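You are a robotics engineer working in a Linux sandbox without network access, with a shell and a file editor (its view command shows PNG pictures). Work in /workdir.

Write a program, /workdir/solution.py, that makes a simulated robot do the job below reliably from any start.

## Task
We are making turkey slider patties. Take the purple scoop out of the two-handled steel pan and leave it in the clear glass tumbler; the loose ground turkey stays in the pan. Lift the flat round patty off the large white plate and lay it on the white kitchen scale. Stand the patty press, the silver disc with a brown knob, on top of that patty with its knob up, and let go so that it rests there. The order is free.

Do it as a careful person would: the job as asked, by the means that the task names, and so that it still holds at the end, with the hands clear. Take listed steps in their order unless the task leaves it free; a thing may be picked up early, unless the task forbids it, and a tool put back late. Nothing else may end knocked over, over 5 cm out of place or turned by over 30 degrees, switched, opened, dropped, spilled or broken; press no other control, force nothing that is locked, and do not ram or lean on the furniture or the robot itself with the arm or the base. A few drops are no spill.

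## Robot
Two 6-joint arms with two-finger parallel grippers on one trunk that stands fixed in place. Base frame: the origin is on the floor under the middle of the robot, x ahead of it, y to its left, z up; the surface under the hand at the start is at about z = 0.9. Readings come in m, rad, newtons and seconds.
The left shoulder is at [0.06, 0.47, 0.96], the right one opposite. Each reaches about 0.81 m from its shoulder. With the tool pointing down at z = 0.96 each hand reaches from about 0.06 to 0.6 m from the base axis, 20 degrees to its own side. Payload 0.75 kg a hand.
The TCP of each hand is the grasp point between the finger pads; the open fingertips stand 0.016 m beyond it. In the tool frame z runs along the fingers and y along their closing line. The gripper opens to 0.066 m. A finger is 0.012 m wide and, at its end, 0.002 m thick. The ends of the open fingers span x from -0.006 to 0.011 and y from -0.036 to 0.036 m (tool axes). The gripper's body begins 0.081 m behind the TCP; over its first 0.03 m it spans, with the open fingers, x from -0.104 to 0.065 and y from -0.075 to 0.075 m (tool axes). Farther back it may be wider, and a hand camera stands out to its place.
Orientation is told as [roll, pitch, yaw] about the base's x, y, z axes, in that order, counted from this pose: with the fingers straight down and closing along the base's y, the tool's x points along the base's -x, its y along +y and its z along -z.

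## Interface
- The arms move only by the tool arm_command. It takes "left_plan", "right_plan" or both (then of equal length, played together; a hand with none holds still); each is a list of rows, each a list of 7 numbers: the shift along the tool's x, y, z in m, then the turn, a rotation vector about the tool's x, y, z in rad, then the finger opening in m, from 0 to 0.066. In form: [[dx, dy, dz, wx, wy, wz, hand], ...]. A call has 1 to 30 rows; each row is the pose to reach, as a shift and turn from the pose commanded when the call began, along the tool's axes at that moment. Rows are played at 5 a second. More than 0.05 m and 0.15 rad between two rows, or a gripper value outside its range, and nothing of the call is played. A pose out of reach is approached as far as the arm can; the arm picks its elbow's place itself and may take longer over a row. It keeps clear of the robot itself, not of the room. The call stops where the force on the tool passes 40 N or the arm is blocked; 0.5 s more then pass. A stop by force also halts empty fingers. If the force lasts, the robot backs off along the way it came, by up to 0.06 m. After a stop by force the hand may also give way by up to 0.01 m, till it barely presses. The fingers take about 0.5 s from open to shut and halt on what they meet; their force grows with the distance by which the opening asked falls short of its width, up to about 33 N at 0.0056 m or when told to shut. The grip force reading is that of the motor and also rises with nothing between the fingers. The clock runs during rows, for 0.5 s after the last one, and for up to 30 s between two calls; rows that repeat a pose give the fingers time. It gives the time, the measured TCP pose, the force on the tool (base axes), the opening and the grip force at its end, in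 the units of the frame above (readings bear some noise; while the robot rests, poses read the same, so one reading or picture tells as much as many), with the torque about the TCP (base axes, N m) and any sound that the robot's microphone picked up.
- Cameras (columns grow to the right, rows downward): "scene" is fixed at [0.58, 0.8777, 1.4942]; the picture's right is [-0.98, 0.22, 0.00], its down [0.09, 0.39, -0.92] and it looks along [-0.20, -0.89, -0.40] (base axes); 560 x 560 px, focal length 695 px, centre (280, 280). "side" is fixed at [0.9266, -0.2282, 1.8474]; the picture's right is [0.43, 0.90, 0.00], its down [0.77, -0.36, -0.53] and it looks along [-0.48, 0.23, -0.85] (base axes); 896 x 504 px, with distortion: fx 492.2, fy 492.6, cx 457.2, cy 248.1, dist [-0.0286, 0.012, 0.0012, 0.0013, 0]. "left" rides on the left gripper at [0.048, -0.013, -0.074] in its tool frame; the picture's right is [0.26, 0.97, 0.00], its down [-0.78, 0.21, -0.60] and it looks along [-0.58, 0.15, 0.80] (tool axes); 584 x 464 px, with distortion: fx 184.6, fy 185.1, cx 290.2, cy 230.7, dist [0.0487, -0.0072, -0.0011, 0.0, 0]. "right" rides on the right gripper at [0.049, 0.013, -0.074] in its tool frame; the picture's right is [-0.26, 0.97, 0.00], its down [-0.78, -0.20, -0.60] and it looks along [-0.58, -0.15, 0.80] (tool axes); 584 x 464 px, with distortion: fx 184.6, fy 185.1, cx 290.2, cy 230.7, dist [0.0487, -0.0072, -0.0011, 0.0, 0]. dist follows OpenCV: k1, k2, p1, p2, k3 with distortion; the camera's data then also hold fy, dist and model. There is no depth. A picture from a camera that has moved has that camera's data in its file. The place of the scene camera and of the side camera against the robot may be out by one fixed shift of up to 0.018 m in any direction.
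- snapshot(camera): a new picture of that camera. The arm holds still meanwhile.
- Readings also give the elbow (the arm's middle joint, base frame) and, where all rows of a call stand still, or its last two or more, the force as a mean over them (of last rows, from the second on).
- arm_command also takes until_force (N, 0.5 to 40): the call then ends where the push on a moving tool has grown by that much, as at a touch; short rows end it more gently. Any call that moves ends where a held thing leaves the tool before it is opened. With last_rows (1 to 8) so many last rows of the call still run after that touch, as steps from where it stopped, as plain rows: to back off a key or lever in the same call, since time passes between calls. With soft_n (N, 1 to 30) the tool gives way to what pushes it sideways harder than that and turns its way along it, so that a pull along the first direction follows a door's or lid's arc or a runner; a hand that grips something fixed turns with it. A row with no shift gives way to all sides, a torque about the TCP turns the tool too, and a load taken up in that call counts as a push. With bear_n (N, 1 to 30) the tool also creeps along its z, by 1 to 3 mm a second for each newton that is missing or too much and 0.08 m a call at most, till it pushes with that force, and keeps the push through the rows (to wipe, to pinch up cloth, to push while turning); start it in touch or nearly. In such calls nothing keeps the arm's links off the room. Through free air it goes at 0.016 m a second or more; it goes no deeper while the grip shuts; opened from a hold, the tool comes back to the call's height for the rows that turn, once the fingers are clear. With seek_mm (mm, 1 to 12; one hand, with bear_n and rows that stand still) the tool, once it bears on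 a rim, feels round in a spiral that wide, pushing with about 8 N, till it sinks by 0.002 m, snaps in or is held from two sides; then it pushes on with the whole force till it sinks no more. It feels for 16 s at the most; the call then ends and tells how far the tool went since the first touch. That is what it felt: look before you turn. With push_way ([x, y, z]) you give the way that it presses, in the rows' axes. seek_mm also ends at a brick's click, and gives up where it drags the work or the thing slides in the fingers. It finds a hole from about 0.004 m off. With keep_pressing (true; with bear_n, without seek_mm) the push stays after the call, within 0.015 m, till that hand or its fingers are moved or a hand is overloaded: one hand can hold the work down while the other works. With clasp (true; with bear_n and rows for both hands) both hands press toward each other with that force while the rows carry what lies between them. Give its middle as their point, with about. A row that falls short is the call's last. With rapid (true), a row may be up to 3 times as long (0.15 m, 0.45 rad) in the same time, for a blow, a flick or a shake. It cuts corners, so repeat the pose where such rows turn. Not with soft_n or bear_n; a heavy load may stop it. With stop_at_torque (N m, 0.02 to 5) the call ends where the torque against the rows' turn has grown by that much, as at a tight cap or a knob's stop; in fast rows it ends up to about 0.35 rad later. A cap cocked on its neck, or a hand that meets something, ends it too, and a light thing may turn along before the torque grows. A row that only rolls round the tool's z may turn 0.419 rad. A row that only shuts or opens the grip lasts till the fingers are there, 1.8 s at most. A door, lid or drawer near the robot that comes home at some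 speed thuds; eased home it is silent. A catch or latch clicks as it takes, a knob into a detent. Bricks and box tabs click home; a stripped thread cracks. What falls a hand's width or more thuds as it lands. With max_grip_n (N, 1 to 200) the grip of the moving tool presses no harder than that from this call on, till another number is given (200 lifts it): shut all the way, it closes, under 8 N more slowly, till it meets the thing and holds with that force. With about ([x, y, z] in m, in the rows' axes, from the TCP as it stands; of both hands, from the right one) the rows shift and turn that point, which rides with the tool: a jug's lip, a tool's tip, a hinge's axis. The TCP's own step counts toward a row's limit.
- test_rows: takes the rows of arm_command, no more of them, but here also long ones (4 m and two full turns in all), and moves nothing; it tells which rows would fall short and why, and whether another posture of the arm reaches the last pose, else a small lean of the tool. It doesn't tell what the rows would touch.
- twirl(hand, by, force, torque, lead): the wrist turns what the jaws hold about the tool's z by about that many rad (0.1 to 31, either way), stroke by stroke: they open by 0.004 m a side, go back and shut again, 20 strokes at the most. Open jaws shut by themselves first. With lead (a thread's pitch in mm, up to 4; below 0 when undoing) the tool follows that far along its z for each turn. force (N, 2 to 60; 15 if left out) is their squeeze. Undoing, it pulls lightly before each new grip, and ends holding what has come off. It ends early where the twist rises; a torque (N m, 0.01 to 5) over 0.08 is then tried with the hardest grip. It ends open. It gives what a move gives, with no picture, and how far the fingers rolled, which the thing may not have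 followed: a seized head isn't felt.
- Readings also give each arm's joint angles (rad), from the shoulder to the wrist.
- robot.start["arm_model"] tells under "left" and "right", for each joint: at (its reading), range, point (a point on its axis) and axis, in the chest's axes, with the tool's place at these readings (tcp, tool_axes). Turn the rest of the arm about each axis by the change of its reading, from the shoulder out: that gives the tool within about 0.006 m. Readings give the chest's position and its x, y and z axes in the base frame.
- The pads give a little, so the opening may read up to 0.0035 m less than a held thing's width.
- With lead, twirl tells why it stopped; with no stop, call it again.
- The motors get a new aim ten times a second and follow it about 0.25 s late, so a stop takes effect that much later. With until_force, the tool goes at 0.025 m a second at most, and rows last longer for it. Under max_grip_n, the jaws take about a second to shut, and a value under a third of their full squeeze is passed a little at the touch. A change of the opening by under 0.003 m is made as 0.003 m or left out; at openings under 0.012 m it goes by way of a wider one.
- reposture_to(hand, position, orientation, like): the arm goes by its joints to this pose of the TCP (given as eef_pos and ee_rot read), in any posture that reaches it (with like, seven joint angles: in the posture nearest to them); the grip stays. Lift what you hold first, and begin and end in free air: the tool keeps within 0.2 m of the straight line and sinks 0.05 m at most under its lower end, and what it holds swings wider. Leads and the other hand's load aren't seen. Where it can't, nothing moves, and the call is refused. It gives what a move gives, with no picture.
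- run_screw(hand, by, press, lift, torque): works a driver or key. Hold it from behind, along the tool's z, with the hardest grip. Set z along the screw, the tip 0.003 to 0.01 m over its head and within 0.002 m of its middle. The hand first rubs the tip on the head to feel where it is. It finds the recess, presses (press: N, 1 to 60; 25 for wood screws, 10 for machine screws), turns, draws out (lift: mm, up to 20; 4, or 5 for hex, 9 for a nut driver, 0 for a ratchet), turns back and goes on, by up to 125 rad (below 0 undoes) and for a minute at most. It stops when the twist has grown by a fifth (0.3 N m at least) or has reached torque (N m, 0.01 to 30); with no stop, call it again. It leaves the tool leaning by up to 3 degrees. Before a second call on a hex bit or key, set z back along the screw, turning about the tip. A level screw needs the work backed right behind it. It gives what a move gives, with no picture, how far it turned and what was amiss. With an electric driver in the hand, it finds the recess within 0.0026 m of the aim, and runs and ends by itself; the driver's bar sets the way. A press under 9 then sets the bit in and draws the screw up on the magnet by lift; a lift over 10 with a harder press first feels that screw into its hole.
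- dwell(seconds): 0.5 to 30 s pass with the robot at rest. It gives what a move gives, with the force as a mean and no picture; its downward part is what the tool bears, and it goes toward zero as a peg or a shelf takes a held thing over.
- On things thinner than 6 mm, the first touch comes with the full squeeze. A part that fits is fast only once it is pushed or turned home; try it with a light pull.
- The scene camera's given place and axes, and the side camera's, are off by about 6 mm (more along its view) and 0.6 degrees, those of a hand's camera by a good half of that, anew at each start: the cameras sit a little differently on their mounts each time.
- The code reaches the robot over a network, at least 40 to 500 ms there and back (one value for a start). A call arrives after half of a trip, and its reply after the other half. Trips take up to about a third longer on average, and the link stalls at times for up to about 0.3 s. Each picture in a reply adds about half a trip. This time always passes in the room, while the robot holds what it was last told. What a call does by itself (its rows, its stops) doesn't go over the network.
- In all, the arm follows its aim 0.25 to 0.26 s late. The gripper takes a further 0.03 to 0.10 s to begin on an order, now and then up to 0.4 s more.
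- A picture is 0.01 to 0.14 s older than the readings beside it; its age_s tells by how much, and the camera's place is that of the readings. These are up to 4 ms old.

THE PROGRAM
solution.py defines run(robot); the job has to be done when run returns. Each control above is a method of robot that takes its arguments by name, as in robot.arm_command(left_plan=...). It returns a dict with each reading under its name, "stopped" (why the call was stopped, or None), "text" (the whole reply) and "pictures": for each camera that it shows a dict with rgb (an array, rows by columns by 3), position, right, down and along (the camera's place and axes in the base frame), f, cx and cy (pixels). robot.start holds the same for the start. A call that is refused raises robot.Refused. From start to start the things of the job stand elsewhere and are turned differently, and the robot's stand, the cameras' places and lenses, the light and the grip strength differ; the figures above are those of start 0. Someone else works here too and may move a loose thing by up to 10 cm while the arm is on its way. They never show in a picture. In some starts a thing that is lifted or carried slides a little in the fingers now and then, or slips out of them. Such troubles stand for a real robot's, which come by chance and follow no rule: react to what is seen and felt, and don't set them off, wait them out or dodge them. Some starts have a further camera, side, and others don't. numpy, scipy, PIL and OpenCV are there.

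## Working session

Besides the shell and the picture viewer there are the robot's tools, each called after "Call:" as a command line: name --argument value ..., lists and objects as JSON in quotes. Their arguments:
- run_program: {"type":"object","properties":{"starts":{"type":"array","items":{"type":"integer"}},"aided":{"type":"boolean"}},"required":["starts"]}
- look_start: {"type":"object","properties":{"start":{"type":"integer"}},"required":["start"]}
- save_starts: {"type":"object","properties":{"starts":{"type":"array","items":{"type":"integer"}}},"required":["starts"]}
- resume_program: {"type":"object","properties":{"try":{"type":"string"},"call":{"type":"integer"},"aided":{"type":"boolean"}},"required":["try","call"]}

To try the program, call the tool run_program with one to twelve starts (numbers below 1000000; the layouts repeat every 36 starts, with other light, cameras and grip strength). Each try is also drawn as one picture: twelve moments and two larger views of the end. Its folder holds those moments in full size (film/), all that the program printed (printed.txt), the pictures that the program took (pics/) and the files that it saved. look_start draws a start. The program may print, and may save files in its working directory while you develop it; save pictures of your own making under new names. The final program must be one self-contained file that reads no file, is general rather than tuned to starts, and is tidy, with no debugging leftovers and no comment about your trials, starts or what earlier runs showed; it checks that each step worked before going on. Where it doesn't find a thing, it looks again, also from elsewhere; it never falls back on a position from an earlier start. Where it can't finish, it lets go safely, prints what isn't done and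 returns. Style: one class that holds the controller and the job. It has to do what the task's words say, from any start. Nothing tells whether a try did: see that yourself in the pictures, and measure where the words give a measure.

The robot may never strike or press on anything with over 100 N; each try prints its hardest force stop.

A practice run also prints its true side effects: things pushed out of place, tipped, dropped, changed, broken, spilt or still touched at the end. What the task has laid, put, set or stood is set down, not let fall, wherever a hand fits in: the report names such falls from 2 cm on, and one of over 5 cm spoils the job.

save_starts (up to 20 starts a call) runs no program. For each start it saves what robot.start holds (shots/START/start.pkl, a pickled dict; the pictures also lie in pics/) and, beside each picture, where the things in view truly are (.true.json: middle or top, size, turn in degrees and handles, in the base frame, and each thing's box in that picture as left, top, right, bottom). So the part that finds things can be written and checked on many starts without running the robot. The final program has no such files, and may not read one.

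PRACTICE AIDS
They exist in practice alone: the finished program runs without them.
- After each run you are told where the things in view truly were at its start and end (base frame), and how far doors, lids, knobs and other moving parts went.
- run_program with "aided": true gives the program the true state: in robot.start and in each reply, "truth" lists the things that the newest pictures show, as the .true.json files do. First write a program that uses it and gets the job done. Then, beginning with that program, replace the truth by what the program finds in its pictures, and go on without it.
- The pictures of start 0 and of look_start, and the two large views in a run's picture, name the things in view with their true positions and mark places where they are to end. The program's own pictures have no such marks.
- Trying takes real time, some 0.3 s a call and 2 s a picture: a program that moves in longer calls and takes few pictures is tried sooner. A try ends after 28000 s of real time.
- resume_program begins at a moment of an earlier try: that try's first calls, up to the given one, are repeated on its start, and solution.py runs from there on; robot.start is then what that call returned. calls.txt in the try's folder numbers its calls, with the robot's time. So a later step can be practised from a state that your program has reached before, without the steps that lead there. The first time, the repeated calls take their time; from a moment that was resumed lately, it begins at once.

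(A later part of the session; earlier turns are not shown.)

```bash
cd /workdir; cat src/a_*.py src/b_*.py
```

```text
"""Turkey sliders: patty onto the scale, press onto the patty, scoop into the tumbler."""
from itertools import chain, cycle, islice, product
from types import SimpleNamespace

import cv2
import numpy as np
from scipy.ndimage import map_coordinates
from scipy.optimize import least_squares
from scipy.signal import fftconvolve
from scipy.spatial.distance import cdist
from scipy.spatial.transform import Rotation

UP = np.array([0.0, 0.0, 1.0])

# The arms (m, rad).
HANDS = ("left", "right")
SIGN = {"left": -1.0, "right": 1.0}
OTHER = {"left": "right", "right": "left"}
SHOULDER = {"left": np.array([0.06, 0.47, 0.96]), "right": np.array([0.06, -0.47, 0.96])}
UPPER_ARM, ELBOW_BEND, FOREARM, HAND_LENGTH = 0.30594, 0.1974, 0.3, 0.1997
# The elbow stays well bent: in a stretched arm the joints' friction reads as a force and stops the move.
JOINT_LOW = np.array([-2.9, -1.7, 0.64, -2.9, 0.25, -2.95])
JOINT_HIGH = np.array([2.9, 1.15, 2.95, 2.9, 2.1, 2.95])
TOOL_DOWN = np.diag([-1.0, 1.0, -1.0])
TOOL_ON_WRIST = np.array([[0.0, 0.0, 1.0], [0.0, 1.0, 0.0], [-1.0, 0.0, 0.0]])
OPEN = 0.066
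FINGERTIP = 0.016
# Corners of one finger in tool axes, with y counted outward from its pad.
FINGER = np.array([[0.010, 0, 0.016], [-0.002, 0, 0.016], [0.010, 0.003, 0.016], [-0.002, 0.003, 0.016],
                   [0.024, 0.005, -0.05], [0.024, 0.034, -0.05], [-0.02, 0.005, -0.062],
                   [-0.02, 0.034, -0.062], [0.019, 0.006, -0.085], [-0.02, 0.006, -0.085],
                   [0.019, 0.034, -0.085]])
# Spheres (x, y, z, radius) around one finger and around the rest of a hand; the last one is the wrist.
FINGER_BALLS = np.array([[0.004, 0.002, 0.011, 0.006], [0.004, 0.004, 0.0, 0.008], [0.004, 0.008, -0.015, 0.011],
                         [0.003, 0.012, -0.032, 0.016], [0.002, 0.018, -0.055, 0.022]])
HAND_BALLS = np.array([[0, 0.052, -0.1, 0.03], [0, -0.052, -0.1, 0.03], [0, 0, -0.11, 0.035], [0.048, 0, -0.095, 0.028],
                       [-0.04, 0, -0.12, 0.025], [-0.08, 0, -0.11, 0.033], [0, 0, -0.155, 0.04], [0, 0, -0.2, 0.042]])
PAD = np.array([0.003, 0.0, 0.003])
TRUNK = np.array([[0, 0, height, 0.04] for height in np.arange(0.9, 1.6, 0.05)])

# How far each joint rests from its aim after moving up and after moving down, and how much that may vary.
TRAIL = np.array([[-0.0035, 0.003, 0.0, -0.004, -0.005, -0.004], [0.0035, 0.038, 0.016, 0.004, 0.005, 0.004]])
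TRAIL_SLACK = np.array([0.006, 0.04, 0.03, 0.012, 0.02, 0.008])

# The calibration: its parts, each with a first guess and that guess's spread.
FIXED = ("scene", "side")
ARM_ERRORS = [0.02, 0.012, 0.012, 0.05, 0.035, 0.035] + [0.003] * 3 + [0.005] * 3
CAMERA_ERRORS = [0.014] * 3 + [0.012] * 3
PARTS = {"left": (0.0, ARM_ERRORS), "right": (0.0, ARM_ERRORS), "scene": (0.0, CAMERA_ERRORS),
         "side": (0.0, CAMERA_ERRORS), "table": (0.9, [0.004]), "bloom": (0.0, [0.3]),
         "plate": (0.0, [0.06, 0.06, 0.001]), "scale": (0.0, [0.06, 0.06, 0.3]),
         "play": (0.0, [0.002, 0.002, 0.002, 0.004, 0.004, 0.004])}
FIRST_STATE = np.concatenate([np.full(len(spread), guess) for guess, spread in PARTS.values()])
FIRST_SPREAD = np.concatenate([spread for _, spread in PARTS.values()])
SLOTS = {name: slice(end - len(PARTS[name][1]), end)
         for name, end in zip(PARTS, np.cumsum([len(spread) for _, spread in PARTS.values()]))}
EDGE_NOISE = 0.7

# The things (m); heights count from the table.
PLATE_RADIUS, PLATE_RIM, PLATE_WELL = 0.127, 0.0215, 0.006
SCALE_HALF, SCALE_CORNER, SCALE_TOP = (0.085, 0.11), 0.016, 0.018
PATTY_HEIGHT, PATTY_MIDDLE, PATTY_SQUEEZE = 0.018, 0.01, 0.64
WEIGHING_PAN = np.array([0.0, 0.018, SCALE_TOP])
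TARE_BUTTON = (0.055, -0.086, 0.0)
KNOB_MIDDLE = 0.057
TUMBLER_BORE, TUMBLER_FLOOR, TUMBLER_RIM = (0.032, 0.0375), 0.013, 0.092
PAN_RADIUS, PAN_RIM = 0.155, 0.122
SCOOP_LENGTH, SCOOP_OPENING = 0.164, 0.056
GRIP_WIDTHS = {"press": (0.028, 0.045), "scoop": (0.003, 0.032)}
# Level circles that show as edges (radius, height, weight), and the score from which a thing counts as seen.
RINGS = {"tumbler": [(0.039, 0.092, 0.65), (0.0345, 0.005, 0.35)], "press": [(0.0495, 0.004, 0.65), (0.019, 0.066, 0.35)],
         "pan": [(PAN_RADIUS, PAN_RIM - 0.003, 1.0)]}
SEEN = {"tumbler": 0.23, "press": 0.45, "pan": 0.25}
# Upright cylinders to keep out of: radius and top.
CYLINDERS = {"tumbler": [(0.041, TUMBLER_RIM)], "press": [(0.05, 0.008), (0.02, 0.075)], "patty": [(0.04, 0.025)],
             "pan": [(PAN_RADIUS + 0.002, PAN_RIM)], "handles": [(0.21, PAN_RIM)], "plate": [(PLATE_RADIUS, PLATE_RIM)],
             "scale": [(0.125, SCALE_TOP + 0.003)], "button": [(0.012, 0.05)]}
# Sides to look from: swing about the vertical, tilt and spin of the hand.
SURVEY = [(0, 0.3, 0), (0.9, 0.55, 0.6), (-0.9, 0.55, -0.6), (0, 0.1, 1.5), (0, 0.75, 0), (0, 0.3, -1.5), (0, 0.5, 2.7)]
SIDES = [(0.7, 0.6, 0), (-0.7, 0.6, 0), (0, 0.2, 0)]
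# Ways round for a level load, best first: how far aside, how far up, and at which parts of the straight way.
LEVEL_DETOURS = sorted(product(np.arange(-0.15, 0.16, 0.025), (0.0, 0.015, 0.03, 0.045, 0.07, 0.1, 0.12, 0.14),
                               ((0.5,), (0.0,), (1.0,), (0.25, 0.75), (0.0, 1.0))), key=lambda way: abs(way[0]) + 3 * way[1])
NEAREST = 0.3
TRIES = 6


def turn(vector):
    """Rotation matrix of a rotation vector."""
    return cv2.Rodrigues(np.asarray(vector, float))[0]


def turn_vector(matrix):
    return Rotation.from_matrix(matrix).as_rotvec()


def unit(vector):
    vector = np.asarray(vector, float)
    return vector / np.maximum(np.linalg.norm(vector, axis=-1, keepdims=True), 1e-12)


def frame(position=(0, 0, 0), axes=None):
    pose = np.eye(4)
    pose[:3, 3] = position
    if axes is not None:
        pose[:3, :3] = axes
    return pose


def twist(six):
    """Pose of a shift followed by a rotation vector."""
    return frame(six[:3], turn(six[3:]))


def inverse(pose):
    return frame(-pose[:3, :3].T @ pose[:3, 3], pose[:3, :3].T)


def apply(pose, points):
    return np.asarray(points, float) @ pose[:3, :3].T + pose[:3, 3]


def shifted(pose, shift):
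    return frame(pose[:3, 3] + shift, pose[:3, :3])


def moved(pose, balls):
    return np.c_[apply(pose, balls[:, :3]), balls[:, 3]]


def apart(first, second):
    """Least gap between two sets of spheres."""
    return (cdist(first[:, :3], second[:, :3]) - first[:, 3:] - second[:, 3]).min()


def between(first, second, part):
    swing = turn_vector(first[:3, :3].T @ second[:3, :3])
    return frame(first[:3, 3] + part * (second[:3, 3] - first[:3, 3]), first[:3, :3] @ turn(part * swing))


def distance(first, second):
    """Shift and angle between two poses."""
    return (np.linalg.norm(second[:3, 3] - first[:3, 3]),
            np.linalg.norm(turn_vector(first[:3, :3].T @ second[:3, :3])))


def straight(start, goal, step):
    """Poses at even steps along a straight line, without its start."""
    shift, angle = distance(start, goal)
    count = int(max(shift, angle / 5) / step) + 1
    return [between(start, goal, (i + 1) / count) for i in range(count)]


def flat(angle):
    return np.stack([np.cos(angle), np.sin(angle), np.zeros_like(angle, float)], -1)


def bearing(hand, point):
    return np.arctan2(point[1] - SHOULDER[hand][1], point[0] - SHOULDER[hand][0])


def tool_axes(heading, tilt=0.0, spin=0.0):
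    """Fingers down, leaned by tilt toward heading, then spun about their own line."""
    return turn([0, 0, heading]) @ turn([0, -tilt, 0]) @ TOOL_DOWN @ turn([0, 0, spin])


def forward(hand, q):
    """Tool pose at six joint angles."""
    sign = SIGN[hand]
    axes = turn([0, 0, sign * q[0]])
    point = SHOULDER[hand] + UPPER_ARM * (axes @ [np.sin(q[1] + ELBOW_BEND), 0, np.cos(q[1] + ELBOW_BEND)])
    axes = axes @ turn([0, q[1] + q[2] - np.pi / 2, 0])
    point = point + FOREARM * axes[:, 0]
    axes = axes @ turn([sign * q[3], 0, 0]) @ turn([0, q[4], 0]) @ turn([sign * q[5], 0, 0])
    return frame(point + HAND_LENGTH * axes[:, 0], axes @ TOOL_ON_WRIST)


def backward(hand, poses):
    """Joint angles for tool poses, elbow up and wrist bent forward; out of reach, the arm is left straight."""
    x, y, z = np.moveaxis(poses[..., :3, 3] - HAND_LENGTH * poses[..., :3, 2] - SHOULDER[hand], -1, 0)
    heading, out = np.arctan2(y, x), np.hypot(x, y)
    elbow = np.arccos(np.clip((out ** 2 + z ** 2 - UPPER_ARM ** 2 - FOREARM ** 2) / (2 * UPPER_ARM * FOREARM), -1, 1))
    upper = np.arctan2(out, z) - np.arctan2(FOREARM * np.sin(elbow), UPPER_ARM + FOREARM * np.cos(elbow))
    along, above = np.sin(upper + elbow)[..., None], np.cos(upper + elbow)[..., None]
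    forearm = np.stack([along * flat(heading) + above * UP, flat(heading + np.pi / 2), along * UP - above * flat(heading)], -2)
    rest, sign = forearm @ poses[..., :3, :3] @ TOOL_ON_WRIST.T, SIGN[hand]
    return np.stack([sign * heading, upper - ELBOW_BEND, elbow + ELBOW_BEND,
                     sign * np.arctan2(rest[..., 1, 0], -rest[..., 2, 0]), np.arccos(np.clip(rest[..., 0, 0], -1, 1)),
                     sign * np.arctan2(rest[..., 0, 1], rest[..., 0, 2])], -1)


def hand_balls(gap):
    finger = FINGER_BALLS + [0, gap / 2, 0, 0]
    return np.r_[finger, finger * [1, -1, 1, 1], HAND_BALLS]


def arm_balls(hand, q, gap):
    """Spheres around the fingers, the hand and the forearm."""
    balls = moved(forward(hand, q), hand_balls(gap))
    rise = q[1] + ELBOW_BEND
    elbow = SHOULDER[hand] + UPPER_ARM * (np.sin(rise) * flat(SIGN[hand] * q[0]) + np.cos(rise) * UP)
    return np.r_[balls, np.linspace(balls[-1], np.r_[elbow, 0.05], 7)[1:]]


def scoop_balls():
    """The scoop and its bowl as spheres: z runs from the handle's end to the bowl, which opens toward x."""
    handle = [[-0.001, side * min(0.0085 - 0.02 * along, 0.6 * along), along, 0.0047]
              for along in np.linspace(0.0047, 0.112, 25) for side in (-1, 0, 1)]
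    bowl = [[0.0055 - 1.15 * size, *(np.sqrt(1 - size / 0.0125) * flat(angle)[:2] * (0.025, 0.028) + (0, SCOOP_LENGTH - 0.027)), size]
            for size, count in ((0.003, 28), (0.007, 14), (0.0115, 6)) for angle in np.arange(count) * 2 * np.pi / count]
    return np.array(handle + bowl), np.array(bowl)


SCOOP, BOWL = scoop_balls()
HANDLE_END = np.array([[-0.001, 0.0, along] for along in (0.001, 0.004, 0.008, 0.014)])
LOADS = {"scoop": SCOOP, "patty": np.array([[*(0.025 * flat(angle)), 0.01] for angle in np.arange(8) * np.pi / 4]),
         "press": np.array([[*(0.045 * flat(angle) + 0.005 * UP), 0.005] for angle in np.arange(24) * np.pi / 12])}


def scoop_grasps(depths, inset):
    """Tool poses in the scoop's axes: so far down the handle, on its edges or faces, leaning along it."""
    grasps = [frame([0, 0, depth], turn([0, 0, roll]) @ turn([0, lean, 0])) @ frame(-PAD - [0, 0, inset])
              for depth, roll, lean in product(depths, np.arange(4) * np.pi / 2, np.arange(-2, 2.01, 0.125))]
    return np.array([grasp for grasp in grasps if apart(moved(grasp, HAND_BALLS), SCOOP) > 0.005])


def drawn_out(scoop):
    """The scoop's pose after a first pull up and along its handle."""
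    return shifted(scoop, 0.015 * UP + 0.04 * scoop[2, 2] * scoop[:3, 2])


def scoop_entries():
    """Ways into the tumbler: the scoop's pose over the rim and on the floor, and how near it then is to the glass."""
    entries, plays = [], []
    for lean, roll in product((0.2, 0.35, 0.48, 0.6), np.arange(8) * np.pi / 4):
        balls = moved(frame(axes=tool_axes(0, lean, roll)), SCOOP)
        middle = balls[-len(BOWL):, :3].mean(0)
        lift = TUMBLER_FLOOR - (balls[:, 2] - balls[:, 3]).min()
        inside = balls[balls[:, 2] + lift < TUMBLER_RIM + 0.003] - [*middle[:2], -lift, 0]
        bore = np.interp(inside[:, 2], (TUMBLER_FLOOR, TUMBLER_RIM), TUMBLER_BORE) - inside[:, 3]
        play, ahead = max(((bore - np.hypot(inside[:, 0] + ahead, inside[:, 1])).min(), ahead) for ahead in np.arange(0, 0.012, 0.001))
        low = frame([ahead - middle[0], -middle[1], lift], tool_axes(0, lean, roll))
        bowl = apply(low, BOWL[:, :3].mean(0))
        for heading, flatter in product(np.arange(24) * np.pi / 12, (0.0, 0.35)):
            high = frame((TUMBLER_RIM + 0.045) * UP, turn([0, -flatter, 0])) @ shifted(low, -bowl)
            entries.append(frame(axes=turn([0, 0, heading])) @ np.array([high, low]))
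            plays.append(play - 0.003 * flatter)
    return np.array(entries), np.array(plays)


ENTRIES, ENTRY_PLAY = scoop_entries()


def pixels(view, local):
    """Pixels of points given in a camera's axes; NaN behind the camera."""
    depth = np.where(local[..., 2] > 0.002, local[..., 2], np.nan)
    x, y = local[..., 0] / depth, local[..., 1] / depth
    k1, k2, p1, p2, k3 = view.dist
    r = np.minimum(x * x + y * y, 4.5)
    gain = 1 + r * (k1 + r * (k2 + r * k3))
    return np.stack([view.K[0, 0] * (x * gain + 2 * p1 * x * y + p2 * (r + 2 * x * x)) + view.K[0, 2],
                     view.K[1, 1] * (y * gain + p1 * (r + 2 * y * y) + 2 * p2 * x * y) + view.K[1, 2]], -1)


def project(view, points, eye=None):
    eye = view.eye if eye is None else eye
    return pixels(view, (np.asarray(points, float) - eye[:3, 3]) @ eye[:3, :3])


def rays(view, uv):
    """Unit lines of sight through pixels, in base axes."""
    uv = np.asarray(uv, float)
    plain = cv2.undistortPointsIter(uv.reshape(-1, 1, 2), view.K, view.dist, None, None,
                                    (cv2.TERM_CRITERIA_COUNT, 20, 0)).reshape(uv.shape)
    return unit(np.concatenate([plain, np.ones(uv.shape[:-1] + (1,))], -1)) @ view.eye[:3, :3].T


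def on_level(view, uv, height):
    """Where the lines of sight through pixels meet a level plane."""
    lines = rays(view, uv)
    return view.eye[:3, 3] + lines * ((height - view.eye[2, 3]) / np.minimum(lines[..., 2:], -1e-3))


def sample(image, uv):
    """Image values at pixels; NaN outside the picture."""
    uv = np.nan_to_num(uv, nan=-9.0)
    return map_coordinates(image, [uv[..., 1], uv[..., 0]], order=1, cval=np.nan)


def circle(radius, height, count):
    """Points of a level circle and their outward normals."""
    normals = flat(np.linspace(0, 2 * np.pi, count, endpoint=False))
    return radius * normals + height * UP, normals


def rounded_rectangle(half, corner, height, count):
    along = np.linspace(-1, 1, count)
    points, normals = [], []
    for side in (-1, 1):
        points += [np.c_[np.full(count, side * half[0]), along * (half[1] - corner), np.full(count, height)],
                   np.c_[along * (half[0] - corner), np.full(count, side * half[1]), np.full(count, height)]]
        normals += [np.tile([side, 0.0, 0.0], (count, 1)), np.tile([0.0, side, 0.0], (count, 1))]
    return np.concatenate(points), np.concatenate(normals)


OUTLINES = {"plate": circle(PLATE_RADIUS, PLATE_RIM, 72),
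            "scale": rounded_rectangle(SCALE_HALF, SCALE_CORNER, SCALE_TOP - 0.0015, 18)}


def picture_normals(to_pixels, points, normals):
    """Pixels of a level outline and its unit outward normals in the picture."""
    uv = to_pixels(points)
    along = unit(to_pixels(points + 1e-4 * np.cross(UP, normals)) - uv)
    across = np.stack([along[..., 1], -along[..., 0]], -1)
    outward = to_pixels(points + 1e-4 * normals) - uv
    return uv, across * np.sign((across * outward).sum(-1, keepdims=True))


def bright_edges(image, uv, normals, reach):
    """Along each normal, the sharpest step from bright to dark within reach: its pixel and whether it is one."""
    steps = np.arange(-np.max(reach) - 3, np.max(reach) + 3.01, 0.5)
    values = sample(image, uv[:, None] + steps[None, :, None] * normals[:, None])
    inside, outside, steps = values[:, :-12], values[:, 12:], steps[6:-6]
    valid = (np.abs(steps) <= np.reshape(reach, (-1, 1))) & (outside < 0.6 * inside) & (inside > 0.12)
    slope = np.where(valid, np.nan_to_num(values[:, 5:-7] - values[:, 7:-5]), 0)
    best = slope.argmax(1)
    weight = np.maximum(slope - 0.5 * slope.max(1, keepdims=True), 0) * (np.abs(steps - steps[best][:, None]) <= 2)
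    offset = (weight * steps).sum(1) / np.maximum(weight.sum(1), 1e-9)
    return uv + offset[:, None] * normals, slope.max(1) > 0.02


def new_view(name, picture):
    """A picture with its lens, its given place and how white each pixel is."""
    left, _, right = np.linalg.svd(np.array([picture["right"], picture["down"], picture["along"]]).T)
    given = frame(picture["position"], left @ right)
    rgb = cv2.GaussianBlur(np.asarray(picture["rgb"], np.float32) / 255, (0, 0), 0.7)
    lens = np.array([[picture["f"], 0, picture["cx"]], [0, picture.get("fy", picture["f"]), picture["cy"]], [0, 0, 1]])
    return SimpleNamespace(name=name, rgb=rgb, K=lens, dist=np.array(picture.get("dist", np.zeros(5)), float),
                           given=given, eye=given, white=rgb[..., 1:].mean(2) ** 1.6,
                           shade=np.log(rgb.mean(2) + 0.04), hidden=np.zeros(rgb.shape[:2], bool))


def cover(view, points, grow=0):
    """Mask of the convex hull of points."""
    mask = np.zeros(view.hidden.shape, np.uint8)
    uv = project(view, points)
    uv = uv[np.isfinite(uv[:, 0])]
    if len(uv) > 2:
        hull = cv2.convexHull(np.clip(uv, -3000, 3000).round().astype(np.int32))
        cv2.fillConvexPoly(mask, hull, 1)
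        if grow:
            cv2.polylines(mask, [hull], True, 1, 2 * grow)
    return mask > 0


def level_grid(middle, half, cell, height):
    xs, ys = (m + cell * np.arange(-round(h / cell), round(h / cell) + 1) for m, h in zip(middle[:2], half))
    return np.stack(np.broadcast_arrays(xs[:, None], ys[None, :], height), -1)


def spot_white(view, name, table, avoid=None):
    """Best match of the plate or the scale in a picture: its score and its x, y and turn (the display toward -y)."""
    cell = 0.005
    grid = level_grid((0.45, -0.15), (0.4, 0.75), cell, table + 0.02)
    white = np.nan_to_num(np.clip(sample(np.where(view.hidden, np.nan, view.white), project(view, grid)) / 0.45, 0, 1) - 0.5)
    patch = level_grid((0, 0), (0.175, 0.175), cell, 0.0)
    best = (-1.0, None)
    for angle in [0.0] if name == "plate" else np.arange(-np.pi / 2, np.pi / 2, np.pi / 24):
        if name == "plate":
            out = np.linalg.norm(patch, axis=-1) - PLATE_RADIUS
        else:
            out = (np.abs((patch @ turn([0, 0, angle]))[..., :2]) - SCALE_HALF).max(-1)
        inner, outer = (out < -0.004) & (out > -0.06), (out > 0.006) & (out < 0.03)
        score = cv2.filter2D(white, -1, inner / inner.sum() - outer / outer.sum(), borderType=cv2.BORDER_CONSTANT)
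        if avoid is not None:
            score[np.linalg.norm(grid[..., :2] - avoid, axis=-1) < 0.17] = -1
        at = np.unravel_index(score.argmax(), score.shape)
        if score[at] > best[0]:
            best = (score[at], np.r_[grid[at][:2], angle])
    if name == "scale" and best[1] is not None:
        ends = [frame([*best[1][:2], table], turn([0, 0, best[1][2] + flip])) for flip in (0, np.pi)]
        strip = level_grid((0, -0.085), (0.065, 0.012), 0.002, SCALE_TOP)
        marks = [np.std(sample(view.white, project(view, apply(end, strip)))) for end in ends]
        best[1][2] += np.pi * (marks[1] > marks[0])
    return best


def trace_white(view, points, normals, reach):
    """Follow a white outline in a picture: which points were found, where, across what, and their share."""
    shift = np.zeros(6)
    for width in np.maximum(reach * np.array([1, 0.6, 0.3, 0.15, 0.1]), 2.5):
        uv, across = picture_normals(lambda p: project(view, p, view.eye @ twist(shift)), points, normals)
        seen = np.flatnonzero(np.isfinite(sample(view.white, uv)))
        if len(seen) < 20:
            return None
        edges, found = bright_edges(view.white, uv[seen], across[seen], width)
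        index, edges, across = seen[found], edges[found], across[seen][found]

        def misses(six):
            off = np.nan_to_num(((project(view, points[index], view.eye @ twist(six)) - edges) * across).sum(1))
            return np.r_[off, six[:3] / (0.0005 * reach), six[3:] / (0.001 * reach)]

        fit = least_squares(misses, shift, loss="cauchy", f_scale=max(width / 6, 0.5), x_scale=0.01, max_nfev=12)
        shift = fit.x
    good = np.abs(fit.fun[:-6]) < 1.0
    return SimpleNamespace(index=index[good], edges=edges[good], across=across[good], share=good.sum() / len(seen))


def patty_outline(view, guess, reach=0.07):
    """Outline of the meat-coloured patch nearest to a point, on that point's level; None if there is none."""
    cell = 0.0007
    grid = level_grid(guess, (reach, reach), cell, guess[2])
    meat = sample(np.where(view.hidden, np.nan, view.rgb[..., 0] - view.rgb[..., 2]), project(view, grid))
    if np.isfinite(meat).mean() < 0.2:
        return None
    around = np.nanpercentile(meat, 30)
    peak = np.percentile(np.nan_to_num(cv2.blur(np.nan_to_num(meat), (int(0.03 / cell),) * 2)), 99.9)
    if peak - around < 0.12:
        return None
    disc = cv2.getStructuringElement(cv2.MORPH_ELLIPSE, (int(0.006 / cell) | 1,) * 2)
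    mask = cv2.morphologyEx((np.nan_to_num(meat) > (peak + around) / 2).astype(np.uint8), cv2.MORPH_OPEN, disc)
    outlines = [grid[c[:, 0, 1], c[:, 0, 0]] for c in cv2.findContours(mask, cv2.RETR_EXTERNAL, cv2.CHAIN_APPROX_NONE)[0]
                if 0.0018 < cv2.contourArea(c) * cell ** 2 < 0.006]
    whole = [outline for outline in outlines if np.abs(outline - guess).max() < reach - 2 * cell]
    return min(whole, key=lambda outline: np.linalg.norm(outline.mean(0) - guess), default=None)


def centroid(outline):
    moments = cv2.moments(1000 * outline[:, :2].astype(np.float32))
    return np.r_[np.array([moments["m10"], moments["m01"]]) / moments["m00"] / 1000, outline[0, 2]]


def ring_score(view, name, base, middle, half, cell):
    """For each place of a level grid, how well a picture's edges follow the circles of a thing standing there."""
    total = 0.0
    for radius, height, weight in RINGS[name]:
        margin = int(radius / cell) + 5
        grid = level_grid(middle, cell * (np.round(np.divide(half, cell)) + margin), cell, base + height)
        along_x, along_y = np.gradient(sample(view.shade, project(view, grid)))
        seen, slope = np.isfinite(along_x + along_y), np.nan_to_num(along_x + 1j * along_y)
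        energy = cv2.GaussianBlur(np.abs(slope) ** 2, (0, 0), 1.0)
        field = slope ** 2 / (energy + 1e-9 + (2 * np.median(energy[seen]) if seen.sum() > 200 else np.inf))
        steps = cell * np.arange(-margin, margin + 1)
        offset = steps[:, None] + 1j * steps
        ring = np.exp(-0.5 * ((np.abs(offset) - radius) / cell) ** 2)
        kernel = ring / ring.sum() * np.exp(-2j * np.angle(offset))
        total = total + weight * fftconvolve(field, kernel, "valid").real
    return total, grid[margin:-margin, margin:-margin] * [1, 1, 0] + base * UP


def spot_rings(views, name, base, middle, half):
    """Where a round thing stands, by the three pictures that show it best: the score and the pose."""
    cells = (0.004, 0.002) if name == "pan" else (0.002, 0.001)
    for cell, reach in zip(cells, (half, (0.012, 0.012))):
        scores, grids = zip(*[ring_score(view, name, base, middle, reach, cell) for view in views])
        score = np.sort(scores, 0)[-3:].mean(0)
        middle = grids[0][np.unravel_index(score.argmax(), score.shape)]
    return score.max(), frame(middle)


def purple_mask(view):
    """The purple patches of a picture, without the faint ones that steel mirrors."""
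    red, green, blue = np.moveaxis(view.rgb, 2, 0)
    purple = np.minimum(blue - green, 3 * (red - green) + 0.03) / (blue + green + 0.12)
    count, labels = cv2.connectedComponents((purple > 0.03).astype(np.uint8))
    strong = np.bincount(labels[purple > 0.1], (blue - green)[purple > 0.1], count)
    return (strong >= max(1.0, 0.3 * strong.max()))[labels]


def scoop_sights(views, holder=None):
    """Lines of sight along the scoop's outline, in base axes or in those of the hand that holds it; None without any."""
    origins, lines, blur, maps = [], [], [], []
    for view in views:
        mask, into = purple_mask(view), inverse(view.tools[holder]) if holder else np.eye(4)
        outlines = cv2.findContours(mask.astype(np.uint8), cv2.RETR_EXTERNAL, cv2.CHAIN_APPROX_NONE)[0]
        uv = np.concatenate([np.zeros((0, 1, 2), int), *outlines])[:, 0]
        uv = uv[((uv > 0) & (uv[:, ::-1] < np.subtract(mask.shape, 1))).all(1) & ~view.hidden[uv[:, 1], uv[:, 0]]]
        if len(uv) > 10:
            uv = uv[::len(uv) // 60 + 1]
            origins.append(np.tile(apply(into, view.eye[:3, 3]), (len(uv), 1)))
            lines.append(rays(view, uv) @ into[:3, :3].T)
            blur += [1 / view.K[0, 0]] * len(uv)
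            maps.append((view, cv2.distanceTransform((~mask & ~view.hidden).astype(np.uint8), cv2.DIST_L2, 5)))
    return SimpleNamespace(origins=np.concatenate(origins), lines=np.concatenate(lines), blur=np.array(blur),
                           count=len(maps), maps=[] if holder else maps) if maps else None


def scoop_misses(sights, pose, slack):
    """How far each line of sight passes from the scoop, and how far the handle's free end lies from anything purple.

    A line that cuts deep into the scoop counts no more, since other things may hide parts of it."""
    origins, lines = apply(inverse(pose), sights.origins), sights.lines @ pose[:3, :3]
    along = lines @ SCOOP[:, :3].T - (lines * origins).sum(1, keepdims=True)
    gap = (np.sqrt(np.abs(cdist(origins, SCOOP[:, :3], "sqeuclidean") - along ** 2)) - SCOOP[:, 3]).min(1)
    misses = [gap / np.hypot(slack, sights.blur * np.linalg.norm(origins - SCOOP[:, :3].mean(0), axis=1))]
    for view, to_purple in sights.maps:
        pixel = np.linalg.norm(view.eye[:3, 3] - pose[:3, 3]) / view.K[0, 0]
        misses.append(np.nan_to_num(sample(to_purple, project(view, apply(pose, HANDLE_END)))) * pixel / np.hypot(slack, pixel))
    miss = np.concatenate(misses)
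    return np.where(miss > 0, 3 * np.sqrt(np.log1p((miss / 3) ** 2)), 2.5 * np.tanh(miss / 2.5))


def fit_scoop(sights, guesses, shift, angle, rolls=(0.0, np.pi)):
    """The scoop's pose near one of some guesses, or turned over if that fits clearly better; None if none fits."""
    spread = np.r_[np.ones(3) * shift, np.ones(3) * angle] / 2
    fits = []
    for guess, roll in product(guesses, rolls):
        guess, six = guess @ twist([0, 0, 0, 0, 0, roll]), np.zeros(6)
        for slack in (0.008, 0.003, 0.001):
            fit = least_squares(lambda s: np.r_[scoop_misses(sights, guess @ twist(s), slack), s / spread], six,
                                x_scale=np.repeat([0.01, 0.1], 3), max_nfev=15, ftol=1e-3)
            six = fit.x
        if np.mean(fit.fun[:-6] < 1.5) > 0.7:
            fits.append((fit.cost * (1.1 if roll else 1.0), guess @ twist(six)))
    return min(fits, key=lambda fit: fit[0], default=(0, None))[1]


def spot_scoop(sights, table):
    """A scoop at rest, its bowl low and most likely facing up, from several pictures; None if none fits."""
    across = np.eye(3) - sights.lines[:, :, None] * sights.lines[:, None]
    weight = np.ones(len(across))
    for _ in range(8):
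        middle = np.linalg.solve(np.einsum("n,nij->ij", weight, across), np.einsum("n,nij,nj->i", weight, across, sights.origins))
        weight = 1 / (0.03 ** 2 + (np.einsum("nij,nj->ni", across, middle - sights.origins) ** 2).sum(1))
    guesses = []
    for heading, tilt, along in product(np.arange(16) * np.pi / 8, np.arange(0.3, 1.6, 0.3), np.arange(0.02, 0.13, 0.025)):
        guess = frame(middle, tool_axes(heading, tilt, np.pi)) @ frame([0, 0, -along])
        if -0.01 < apply(guess, BOWL[:, :3].mean(0))[2] - table < 0.075:
            guesses.append(guess)
    guesses.sort(key=lambda guess: (scoop_misses(sights, guess, 0.008) ** 2).sum())
    return fit_scoop(sights, guesses[:4], 0.05, (1.0, 1.0, 0.1))
```

```bash
cd /workdir; cat src/c_*.py src/d_*.py src/e_*.py
```

```text
class Job:
    """The controller of both arms, what it knows of the table, and the job."""

    def __init__(self, robot):
        self.robot = robot
        self.reading, self.joints = {}, {}
        self.note(robot.start)
        self.aim = dict(self.joints)
        self.opening = {hand: OPEN for hand in HANDS}
        self.trail = {hand: TRAIL.copy() for hand in HANDS}
        self.mount = {hand: inverse(self.reading[hand]) @ new_view(hand, robot.start["pictures"][hand]).given
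                      for hand in HANDS}
        self.fixed = [name for name in FIXED if name in robot.start["pictures"]]
        self.state, self.spread = FIRST_STATE.copy(), np.diag(FIRST_SPREAD ** 2)
        self.landmarks, self.things, self.held = set(), {}, {}
        self.unknown = 0.13

    # Moving.

    def note(self, reply):
        self.reply = reply
        for hand in HANDS:
            axes = Rotation.from_euler("xyz", reply[hand + "_ee_rot"]).as_matrix() @ TOOL_DOWN
            self.reading[hand] = frame(reply[hand + "_eef_pos"], axes)
            read = np.array(reply[hand + "_joint angles"])[[0, 1, 3, 4, 5, 6]]
            finer = backward(hand, self.reading[hand])
            self.joints[hand] = finer if np.abs(finer - read).max() < 0.01 else read

    def offsets(self, hand):
        return self.state[SLOTS[hand]][:6]

    def posture(self, hand):
        return self.joints[hand] + self.offsets(hand)

    def pose(self, hand):
        return forward(hand, self.posture(hand))

    def gap(self, hand):
        return self.reply[hand + "_finger_gap"]

    def within_range(self, hand, q):
        return ((JOINT_LOW < q - self.offsets(hand)) & (q - self.offsets(hand) < JOINT_HIGH)).all()

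    def solve(self, hand, pose):
        q = backward(hand, pose)
        return q if self.within_range(hand, q) else None

    def reset_aim(self, hand):
        """Make the robot's commanded pose known again by setting it outright."""
        self.aim[hand] = self.joints[hand]
        q = np.clip(self.joints[hand] - self.trail[hand].mean(0), JOINT_LOW, JOINT_HIGH)
        pose = forward(hand, q)
        self.note(self.robot.reposture_to(
            hand=hand, position=pose[:3, 3].tolist(), like=np.insert(q, 2, 0.0).tolist(),
            orientation=Rotation.from_matrix(pose[:3, :3] @ TOOL_DOWN).as_euler("xyz").tolist()))
        self.aim[hand] = q

    def play(self, hand, aims, **options):
        """Send joint aims as rows, thirty to a call; False if the robot stopped short."""
        steps, pending = [self.aim[hand]], list(aims)
        while pending:
            shift, angle = distance(forward(hand, steps[-1]), forward(hand, pending[0]))
            if shift > 0.048 or angle > 0.145:
                pending.insert(0, (steps[-1] + pending[0]) / 2)
            else:
                steps.append(pending.pop(0))
        for first in range(1, len(steps), 30):
            origin = inverse(forward(hand, self.aim[hand]))
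            moves = [origin @ forward(hand, aim) for aim in steps[first:first + 30]]
            rows = [[*move[:3, 3].tolist(), *turn_vector(move[:3, :3]).tolist(), self.opening[hand]] for move in moves]
            self.note(self.robot.arm_command(**{hand + "_plan": rows}, **options))
            self.aim[hand] = steps[first:first + 30][-1]
            if self.reply["stopped"] or any("out of reach" in key for key in self.reply):
                self.reset_aim(hand)
                if hand in self.held:
                    self.check_hold(hand)
                return False
        return True

    def lead(self, hand, postures):
        """Aims that lead each joint through postures by as much as it trails, and the way each joint goes last."""
        at, aim, way, aims = self.joints[hand], self.aim[hand], np.zeros(6), []
        for wanted in np.subtract(postures, self.offsets(hand)):
            moving = np.abs(wanted - at) > 0.0008
            way = np.where(moving, np.sign(wanted - at), way)
            aim = np.where(moving, wanted - np.where(way > 0, *self.trail[hand]), aim)
            at = np.where(moving, wanted, at)
            aims.append(aim)
        return aims + [aim], way

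    def follow(self, hand, postures, free=True):
        """Go through postures; a move that ends in free air tells how far the joints trail.

        Friction may read as a push and yielding meat as a lost load, so a stopped move is taken up again."""
        for _ in range(6):
            aims, way = self.lead(hand, postures)
            if self.play(hand, aims):
                break
            postures = postures[np.abs(np.subtract(postures, self.posture(hand))).sum(1).argmin():]
        else:
            raise RuntimeError(f"the {hand} arm is held up")
        if free:
            seen = np.clip(self.joints[hand] - aims[-1], TRAIL - TRAIL_SLACK, TRAIL + TRAIL_SLACK)
            self.trail[hand] += 0.7 * np.array([way > 0, way < 0]) * (seen - self.trail[hand])

    def line(self, hand, start, goal, step=0.02):
        """Postures along a straight line of the tool; None if a part of it is out of reach."""
        postures = [self.solve(hand, pose) for pose in straight(start, goal, step)]
        return None if any(q is None for q in postures) else postures

    def glide(self, hand, goal, step=0.02, free=True):
        postures = self.line(hand, self.pose(hand), goal, step)
        if postures is None:
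            raise RuntimeError(f"a straight move is out of the {hand} arm's reach")
        self.follow(hand, postures, free)

    def approach(self, hand, goal, tolerance=0.003):
        """Go straight to a goal. The joints stick on small moves, so a miss is mended by backing off and coming again."""
        start = self.pose(hand)
        near = between(goal, start, min(0.02 / distance(start, goal)[0], 0.8))
        for _ in range(3):
            self.glide(hand, near, 0.008)
            self.glide(hand, goal, 0.005)
            if distance(self.pose(hand), goal)[0] < tolerance:
                return

    def swing(self, hand, first, second, step=0.03):
        """Postures along a straight line of the joints."""
        shift = distance(forward(hand, first), forward(hand, second))[0]
        count = int(max(shift / step, np.abs(second - first).max() / (3.5 * step))) + 1
        return [first + (second - first) * (i + 1) / count for i in range(count)]

    def grip(self, hand, opening, force=200):
        self.opening[hand] = opening
        if not any(self.play(hand, [self.aim[hand]] * 3, max_grip_n=force) for _ in range(3)):
            raise RuntimeError(f"the {hand} fingers are held up")

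    # Looking. Every picture that shows the plate or the scale refines where the arms and cameras truly are.

    @property
    def table(self):
        return self.state[SLOTS["table"]][0]

    def landmark(self, name, state=None):
        state = self.state if state is None else state
        x, y, angle = state[SLOTS[name]]
        return frame([x, y, state[SLOTS["table"]][0]], turn([0, 0, angle]))

    def camera(self, view, state):
        errors = state[SLOTS[view.name]]
        if view.name in FIXED:
            return view.given @ twist(errors)
        return forward(view.name, view.q + errors[:6] + state[SLOTS["play"]]) @ view.on_tool @ twist(errors[6:])

    def forget(self, name, guess):
        slot = SLOTS[name]
        self.spread[slot, :] = self.spread[:, slot] = 0
        self.state[slot], self.spread[slot, slot] = guess, np.diag(FIRST_SPREAD[slot] ** 2)

    def look(self, name):
        view = new_view(name, self.robot.snapshot(camera=name)["pictures"][name])
        return self.take_in(view)

    def take_in(self, view):
        self.forget("play", 0.0)
        if view.name in HANDS:
            view.q = self.joints[view.name]
            view.on_tool = inverse(forward(view.name, view.q)) @ view.given
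        view.eye = self.camera(view, self.state)
        if view.name in HANDS:
            tool = view.eye @ inverse(self.mount[view.name] @ twist(self.state[SLOTS[view.name]][6:]))
            for side in (-1, 1):
                view.hidden |= cover(view, apply(tool, (FINGER + [0, self.gap(view.name) / 2, 0]) * [1, side, 1]), 8)
        view.white[view.hidden] = view.shade[view.hidden] = np.nan
        view.tools = {hand: self.pose(hand) for hand in HANDS}
        view.found = [name for name in sorted(OUTLINES, key=self.doubt) if self.register(view, name)]
        return view

    def doubt(self, name):
        return np.sqrt(np.trace(self.spread[SLOTS[name], SLOTS[name]][:2, :2]))

    def slopes(self, function, state):
        value = function(state)
        return value, np.stack([function(state + step) - value for step in 1e-6 * np.eye(len(state))], -1) * 1e6

    def register(self, view, name):
        """Refine the calibration by one landmark's outline; take the landmark up anew if it has moved."""
        points, normals = OUTLINES[name]
        for fresh in (False, True) if name in self.landmarks else (True,):
            kept = self.state.copy(), self.spread.copy()
            if fresh:
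                other = [self.landmark(n)[:2, 3] for n in OUTLINES if n != name and n in self.landmarks]
                score, guess = spot_white(view, name, self.table, *other)
                if score < 0.62 or name in self.landmarks and np.linalg.norm(guess[:2] - self.landmark(name)[:2, 3]) < 0.015:
                    return False
                self.forget(name, guess)
            pose = self.landmark(name)
            middle, slope = self.slopes(lambda s: project(view, self.landmark(name, s)[:3, 3], self.camera(view, s)), self.state)
            if not np.isfinite(middle).all():
                return False
            reach = np.clip(3 * np.sqrt(np.trace(slope @ self.spread @ slope.T)), 5, 16 if fresh else 30)
            trace = trace_white(view, apply(pose, points), normals @ pose[:3, :3].T, reach)
            if trace is None and not fresh:
                return False
            if trace is not None and trace.share > (0.65 if fresh else 0.5) and self.update(view, name, trace):
                self.landmarks.add(name)
                return True
            self.state, self.spread = kept
        return False

    def update(self, view, name, trace):
        """One step of an iterated Kalman filter; refused if the outline is too far from where it was expected."""
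        points = OUTLINES[name][0][trace.index]

        def misses(state):
            uv = project(view, apply(self.landmark(name, state), points), self.camera(view, state))
            return ((uv - trace.edges) * trace.across).sum(1) + state[SLOTS["bloom"]][0]

        state = self.state
        for _ in range(3):
            miss, slope = self.slopes(misses, state)
            weight = np.linalg.inv(slope @ self.spread @ slope.T + np.eye(len(miss)) * EDGE_NOISE ** 2)
            surprise = slope @ (state - self.state) - miss
            gain = self.spread @ slope.T @ weight
            state = self.state + gain @ surprise
        if not surprise @ weight @ surprise < 30 + 0.3 * len(miss):
            return False
        self.state, self.spread = state, self.spread - gain @ slope @ self.spread
        self.spread = (self.spread + self.spread.T) / 2
        view.eye = self.camera(view, state)
        return True

    # Planning. Arms and what they carry are spheres, the things on the table upright cylinders.

    def body(self, hand, q=None, opening=None, skip=()):
        q = self.posture(hand) if q is None else q
        balls = arm_balls(hand, q, self.gap(hand) if opening is None else opening)
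        if hand in self.held and self.held[hand].name not in skip:
            return np.r_[balls, moved(forward(hand, q) @ self.held[hand].pose, LOADS[self.held[hand].name])]
        return balls

    def gaps(self, hand, postures, opening=None, skip=()):
        """Least clearance of an arm and its load, in some postures, from each obstacle in turn."""
        balls = np.concatenate([self.body(hand, q, opening, skip) for q in postures])
        gaps = [(balls[:, 2] - balls[:, 3]).min() - self.table - self.unknown, apart(balls, TRUNK)]
        if "arm" not in skip:
            gaps.append(apart(balls, self.body(OTHER[hand], skip=skip)))
        places = {**self.things, **{name: self.landmark(name) for name in self.landmarks}}
        if "scale" in places:
            places["button"] = places["scale"] @ frame(TARE_BUTTON)
        for name, pose in places.items():
            if name in skip:
                continue
            if name == "scoop":
                gaps.append(apart(balls, moved(pose, SCOOP)))
            for radius, top in CYLINDERS.get(name, ()):
                out, over = np.linalg.norm(balls[:, :2] - pose[:2, 3], axis=1) - radius, balls[:, 2] - pose[2, 3] - top
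                away = np.where(np.minimum(out, over) > 0, np.hypot(out, over), np.maximum(out, over))
                gaps.append((away - balls[:, 3]).min())
        return np.array(gaps)

    def room(self, hand, postures, opening=None, skip=()):
        return self.gaps(hand, postures, opening, skip).min()

    def ease(self, hand, postures):
        """How comfortable runs of postures are: 1 at best, less near the joints' limits, minus infinity beyond them."""
        read = postures - self.offsets(hand)
        spare = np.minimum(read - JOINT_LOW, JOINT_HIGH - read).min((-1, -2))
        smooth = (np.abs(np.diff(read, axis=-2)) < 1.2).all((-1, -2))
        return np.where(smooth & (spare > 0.03), np.minimum(spare / 0.25, 1) - 0.1 * np.abs(read[..., 3]).max(-1), -np.inf)

    def choose(self, hand, paths, merit=0.0, opening=None, skip=(), least=0.003):
        """The best of many short paths of the tool by comfort, merit and clearance: its score and its index."""
        postures = backward(hand, np.asarray(paths))
        scores = self.ease(hand, postures) + merit
        best = (-np.inf, None)
        for index in np.argsort(-scores)[:300]:
            if scores[index] + 1 <= best[0]:
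                break
            room = self.room(hand, postures[index], opening, skip)
            if room > least and scores[index] + min(room / 0.02, 1) > best[0]:
                best = (scores[index] + min(room / 0.02, 1), index)
        return best

    def route(self, hand, goal, margin, level=False, skip=()):
        """Postures to a goal that keep clear of everything, or None; on a level route the tool goes in low straight lines."""
        start = self.posture(hand)
        first, last = forward(hand, start), forward(hand, goal)
        margins = np.minimum(margin, self.gaps(hand, [start, goal], skip=skip) - 0.002)
        if level:
            side = unit(np.cross(UP, last[:3, 3] - first[:3, 3]))
            detours = (np.array([shifted(between(first, last, part), aside * side + rise * UP) for part in parts])
                       for aside, rise, parts in LEVEL_DETOURS)
            detours = (list(backward(hand, poses)) for poses in detours if poses[:, 0, 3].min() > min(NEAREST, first[0, 3]))
        else:
            detours = [[q - [0, rise, 0, 0, 0, 0] for q in (start, goal)] for rise in (0.1, 0.2, 0.35, 0.5)]
            offsets = np.random.default_rng(0).normal([0, -0.3, 0, 0, 0, 0], [0.3, 0.3, 0.4, 0.5, 0.4, 0.8], (60, 6))
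            detours += [[(start + goal) / 2 + offset] for offset in offsets * np.linspace(0.3, 1.3, 60)[:, None]]
        for stops in chain([[]], detours):
            if not all(self.within_range(hand, q) for q in stops):
                continue
            legs = [self.line(hand, forward(hand, a), forward(hand, b)) if level else self.swing(hand, a, b)
                    for a, b in zip([start, *stops], [*stops, goal])]
            if None not in legs and (self.gaps(hand, sum(legs, []), skip=skip) > margins).all():
                return sum(legs, [])
        return None

    def rise(self, hand, margin=0.03, skip=()):
        """Raise the arm at the shoulder until it and its load are clear."""
        postures = [self.posture(hand)]
        while len(postures) < 16 and self.room(hand, postures[-1:], skip=skip + ("arm",)) < margin:
            postures.append(postures[-1] - [0, 0.02, 0, 0, 0, 0])
        if len(postures) > 1:
            self.follow(hand, postures[1:])

    def travel(self, hand, pose, level=False, skip=()):
        goal = self.solve(hand, pose)
        for margin in () if goal is None else (0.022, 0.01) if level else (0.03, 0.015):
            postures = self.route(hand, goal, margin, level, skip)
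            if postures:
                return self.follow(hand, postures)
        raise RuntimeError(f"the {hand} arm has no clear way")

    def park(self, hand):
        self.travel(hand, frame([0.27, -0.55 * SIGN[hand], 1.2], tool_axes(-0.3 * SIGN[hand], 0.2)))

    def look_at(self, hand, target, away, swing=0.0, tilt=0.3, spin=0.0):
        """A picture of a point from about the given side, or from the nearest free place; None if there is none."""
        changes = sorted(product((0, 0.15, -0.15, 0.3, 0.45, 0.6, 0.8), (0, 0.3, -0.3, 0.6, -0.6), (0, 0.04, 0.08, 0.14, 0.22)),
                         key=lambda change: np.abs(change) @ (1, 1, 5))
        for lean, aside, farther in changes:
            axes = tool_axes(bearing(hand, target) + swing + aside, tilt + lean, spin)
            q = self.solve(hand, frame(target - axes @ ((away + farther) * unit([-0.1, 0, 1]) + self.mount[hand][:3, 3]), axes))
            postures = q is not None and self.room(hand, [q]) > 0.04 and self.route(hand, q, 0.03)
            if postures:
                self.follow(hand, postures)
                return self.look(hand)
        return None
```

```bash
cd /workdir; cat src/f_*.py src/h_*.py
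```

```text
    # Finding things.

    def nearer(self, point):
        return min((hand for hand in HANDS if hand not in self.held), key=lambda hand: np.linalg.norm(point - SHOULDER[hand]))

    def inspect(self, hand, target, away, sides=SIDES):
        views = [self.look_at(hand, target, away, *side) for side in sides]
        return [view for view in views if view is not None]

    def find_landmarks(self):
        for hand, ahead, aside, tilt in [("right", 0.27, 0.3, 0.3), ("right", 0.33, 0.5, 0.5), ("right", 0.36, 0.15, 0.5),
                                         ("left", 0.33, 0.2, 0.4), ("left", 0.3, 0.45, 0.4)]:
            self.park(OTHER[hand])
            self.travel(hand, frame([ahead, -SIGN[hand] * aside, 1.24], tool_axes(0.1 * SIGN[hand], tilt)))
            self.look(hand)
            if len(self.landmarks) == len(OUTLINES):
                return
        raise RuntimeError("the plate and the scale are not to be seen")

    def survey(self, sides):
        """Pictures of the whole work place from each free hand and from the fixed cameras."""
        views = []
        for hand in [hand for hand in ("right", "left") if hand not in self.held]:
            if OTHER[hand] not in self.held:
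                self.park(OTHER[hand])
            views += self.inspect(hand, self.landmark("scale")[:3, 3] + [0.03, -0.13 * SIGN[hand], 0], 0.34, sides)
            self.park(hand)
        views += [self.look(name) for name in self.fixed]
        self.forget("play", 0.0)
        for view in views:
            view.eye = self.camera(view, self.state)
        return views

    def ground(self, point):
        """Height of what lies under a point: the scale, the plate or the table."""
        if (np.abs(apply(inverse(self.landmark("scale")), point)[:2]) < SCALE_HALF).all():
            return self.table + SCALE_TOP
        out = np.linalg.norm(point[:2] - self.landmark("plate")[:2, 3])
        return self.table + np.interp(out, (0.6 * PLATE_RADIUS, PLATE_RADIUS), (PLATE_WELL, PLATE_RIM), right=0.0)

    def spot_patty(self, view, near, half):
        """The patty's outline in one picture, searched window by window outward from a place."""
        for middle in sorted(level_grid(near, (half, half), 0.04, 0.0).reshape(-1, 3), key=lambda at: np.linalg.norm(at - near)):
            if "pan" in self.things and np.linalg.norm((middle - self.things["pan"][:3, 3])[:2]) < PAN_RADIUS + 0.03:
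                continue
            outline = patty_outline(view, middle + (self.ground(middle) + PATTY_MIDDLE) * UP)
            if outline is not None:
                middle = centroid(outline) * [1, 1, 0]
                return patty_outline(view, middle + (self.ground(middle) + PATTY_MIDDLE) * UP)
        return None

    def spot(self, name, views, near, half):
        """Pose of a thing that these pictures show within reach of a place; None if they do not."""
        if not views:
            return None
        if name == "scoop":
            sights = scoop_sights(views)
            return spot_scoop(sights, self.table) if sights and sights.count > 1 else None
        if name == "patty":
            overhead = sorted(views, key=lambda view: np.linalg.norm((view.eye[:3, 3] - near)[:2]))[:3]
            outlines = (self.spot_patty(view, near, min(half, 0.24)) for view in overhead)
            return next((frame(centroid(outline) - PATTY_MIDDLE * UP) for outline in outlines if outline is not None), None)
        bases = (0.0, 0.012, 0.024, 0.036) if name == "press" else (0.0,)
        score, pose = max((spot_rings(views, name, self.table + base, near, (min(half, 0.32), half)) for base in bases),
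                          key=lambda found: found[0])
        if name == "press" and len(views) > 1:
            score, pose = max((spot_rings(views, name, pose[2, 3] + more, pose[:3, 3], (0.012, 0.012))
                               for more in np.arange(-0.008, 0.009, 0.002)), key=lambda found: found[0])
        return pose if score > SEEN[name] else None

    def examine(self, name, guess):
        """Pose of a thing by close pictures of where it is thought to be; None if they do not show it."""
        target = apply(guess, [0, 0, 0.0 if name == "patty" else 0.04])
        hand = self.nearer(target)
        if OTHER[hand] not in self.held:
            self.park(OTHER[hand])
        views = self.inspect(hand, target, 0.22, SIDES[2:] if name == "patty" else SIDES)
        if name in ("scoop", "tumbler"):
            views += [self.look(camera) for camera in self.fixed]
        return self.spot(name, views, guess[:3, 3], 0.12)

    def find(self, name):
        """Look for a thing closely where it was last, else all over the table and then closely."""
        for sides in (None, SURVEY[:3], SURVEY[3:]):
            guess = self.things.get(name)
            if sides:
                near = self.things.get(name, self.landmark("plate" if name == "patty" else "scale"))
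                guess = self.spot(name, self.survey(sides), near[:3, 3], 0.6)
            for _ in range(3):
                pose = None if guess is None else self.examine(name, guess)
                if pose is None:
                    break
                self.things[name] = pose
                if distance(guess, pose)[0] < 0.03:
                    return pose
                guess = pose
        raise RuntimeError(f"the {name} is not to be seen")

    def begin(self):
        """Calibrate both arms and take stock of the table."""
        for hand in HANDS:
            self.reset_aim(hand)
        self.find_landmarks()
        views = self.survey(SURVEY)
        for name in ("pan", "scoop", "tumbler", "press", "patty"):
            near = self.landmark("plate" if name == "patty" else "scale")[:3, 3] + [0.2 * (name == "pan"), 0, 0]
            pose = self.spot(name, views, near, 0.6)
            if pose is not None:
                self.things[name] = pose
            elif name != "pan":
                self.find(name)
        if "pan" not in self.things:
            scoop = self.things["scoop"]
            self.things["pan"] = frame((scoop[:3, 3] + 0.17 * unit(scoop[:3, 2] * [1, 1, 0])) * [1, 1, 0] + self.table * UP)
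        self.things["handles"], self.unknown = self.things["pan"], 0.0
        return True

    # The whole job.

    def put_back(self, hand):
        """Set a load down where it was taken from."""
        load = self.held[hand]
        rest = load.source @ inverse(load.pose)
        if load.name == "scoop":
            self.travel(hand, shifted(rest, 0.13 * UP), skip=("handles",))
        else:
            self.travel(hand, shifted(rest, 0.03 * UP), level=True)
        self.lower(hand, rest)

    def let_go(self, hand):
        """Bring a load as far down as there is room, and open the hand."""
        room = self.room(hand, [self.posture(hand)], skip=("arm",))
        self.attempt(self.glide, hand, shifted(self.pose(hand), -max(room, 0) * UP), 0.005, False)
        self.release(hand)

    def recover(self, keep=()):
        """After a mishap: give up a load that is gone, set down one that is still held, and get the hands clear."""
        for hand, load in list(self.held.items()):
            if not self.holds(hand, load.name):
                self.release(hand)
            elif load.name not in keep:
                self.attempt(self.put_back, hand)
                if hand in self.held:
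                    self.let_go(hand)
        for hand in HANDS:
            self.rise(hand)

    def attempt(self, step, *arguments):
        try:
            return step(*arguments)
        except (RuntimeError, self.robot.Refused) as trouble:
            print(f"{step.__name__}: {trouble}")
            return None

    def persist(self, step):
        """Repeat a step until it is seen to be done; gives the number of tries that it took, or None."""
        for tries in range(TRIES):
            done = self.attempt(step)
            if done:
                return tries
            if done is None:
                self.attempt(self.recover, ("scoop",))
        self.attempt(self.recover)
        return None

    def run(self):
        """Take the steps in turn until all three stand checked without anything being touched in between."""
        steps = {"the patty is not on the scale": self.lay_patty, "the press is not on the patty": self.stand_press,
                 "the scoop is not in the tumbler": self.move_scoop}
        tries, calm = dict.fromkeys(steps), 0
        if self.persist(self.begin) is not None:
            for lack in islice(cycle(steps), 3 * len(steps)):
                tries[lack] = self.persist(steps[lack])
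                calm = {0: calm + 1, None: 0}.get(tries[lack], 1)
                if calm == len(steps):
                    break
        self.attempt(self.recover)
        for hand in HANDS:
            self.attempt(self.park, hand)
        lacks = [lack for lack, count in tries.items() if count is None]
        print("Not done: " + "; ".join(lacks) if lacks else "Done.")


def run(robot):
    Job(robot).run()
```

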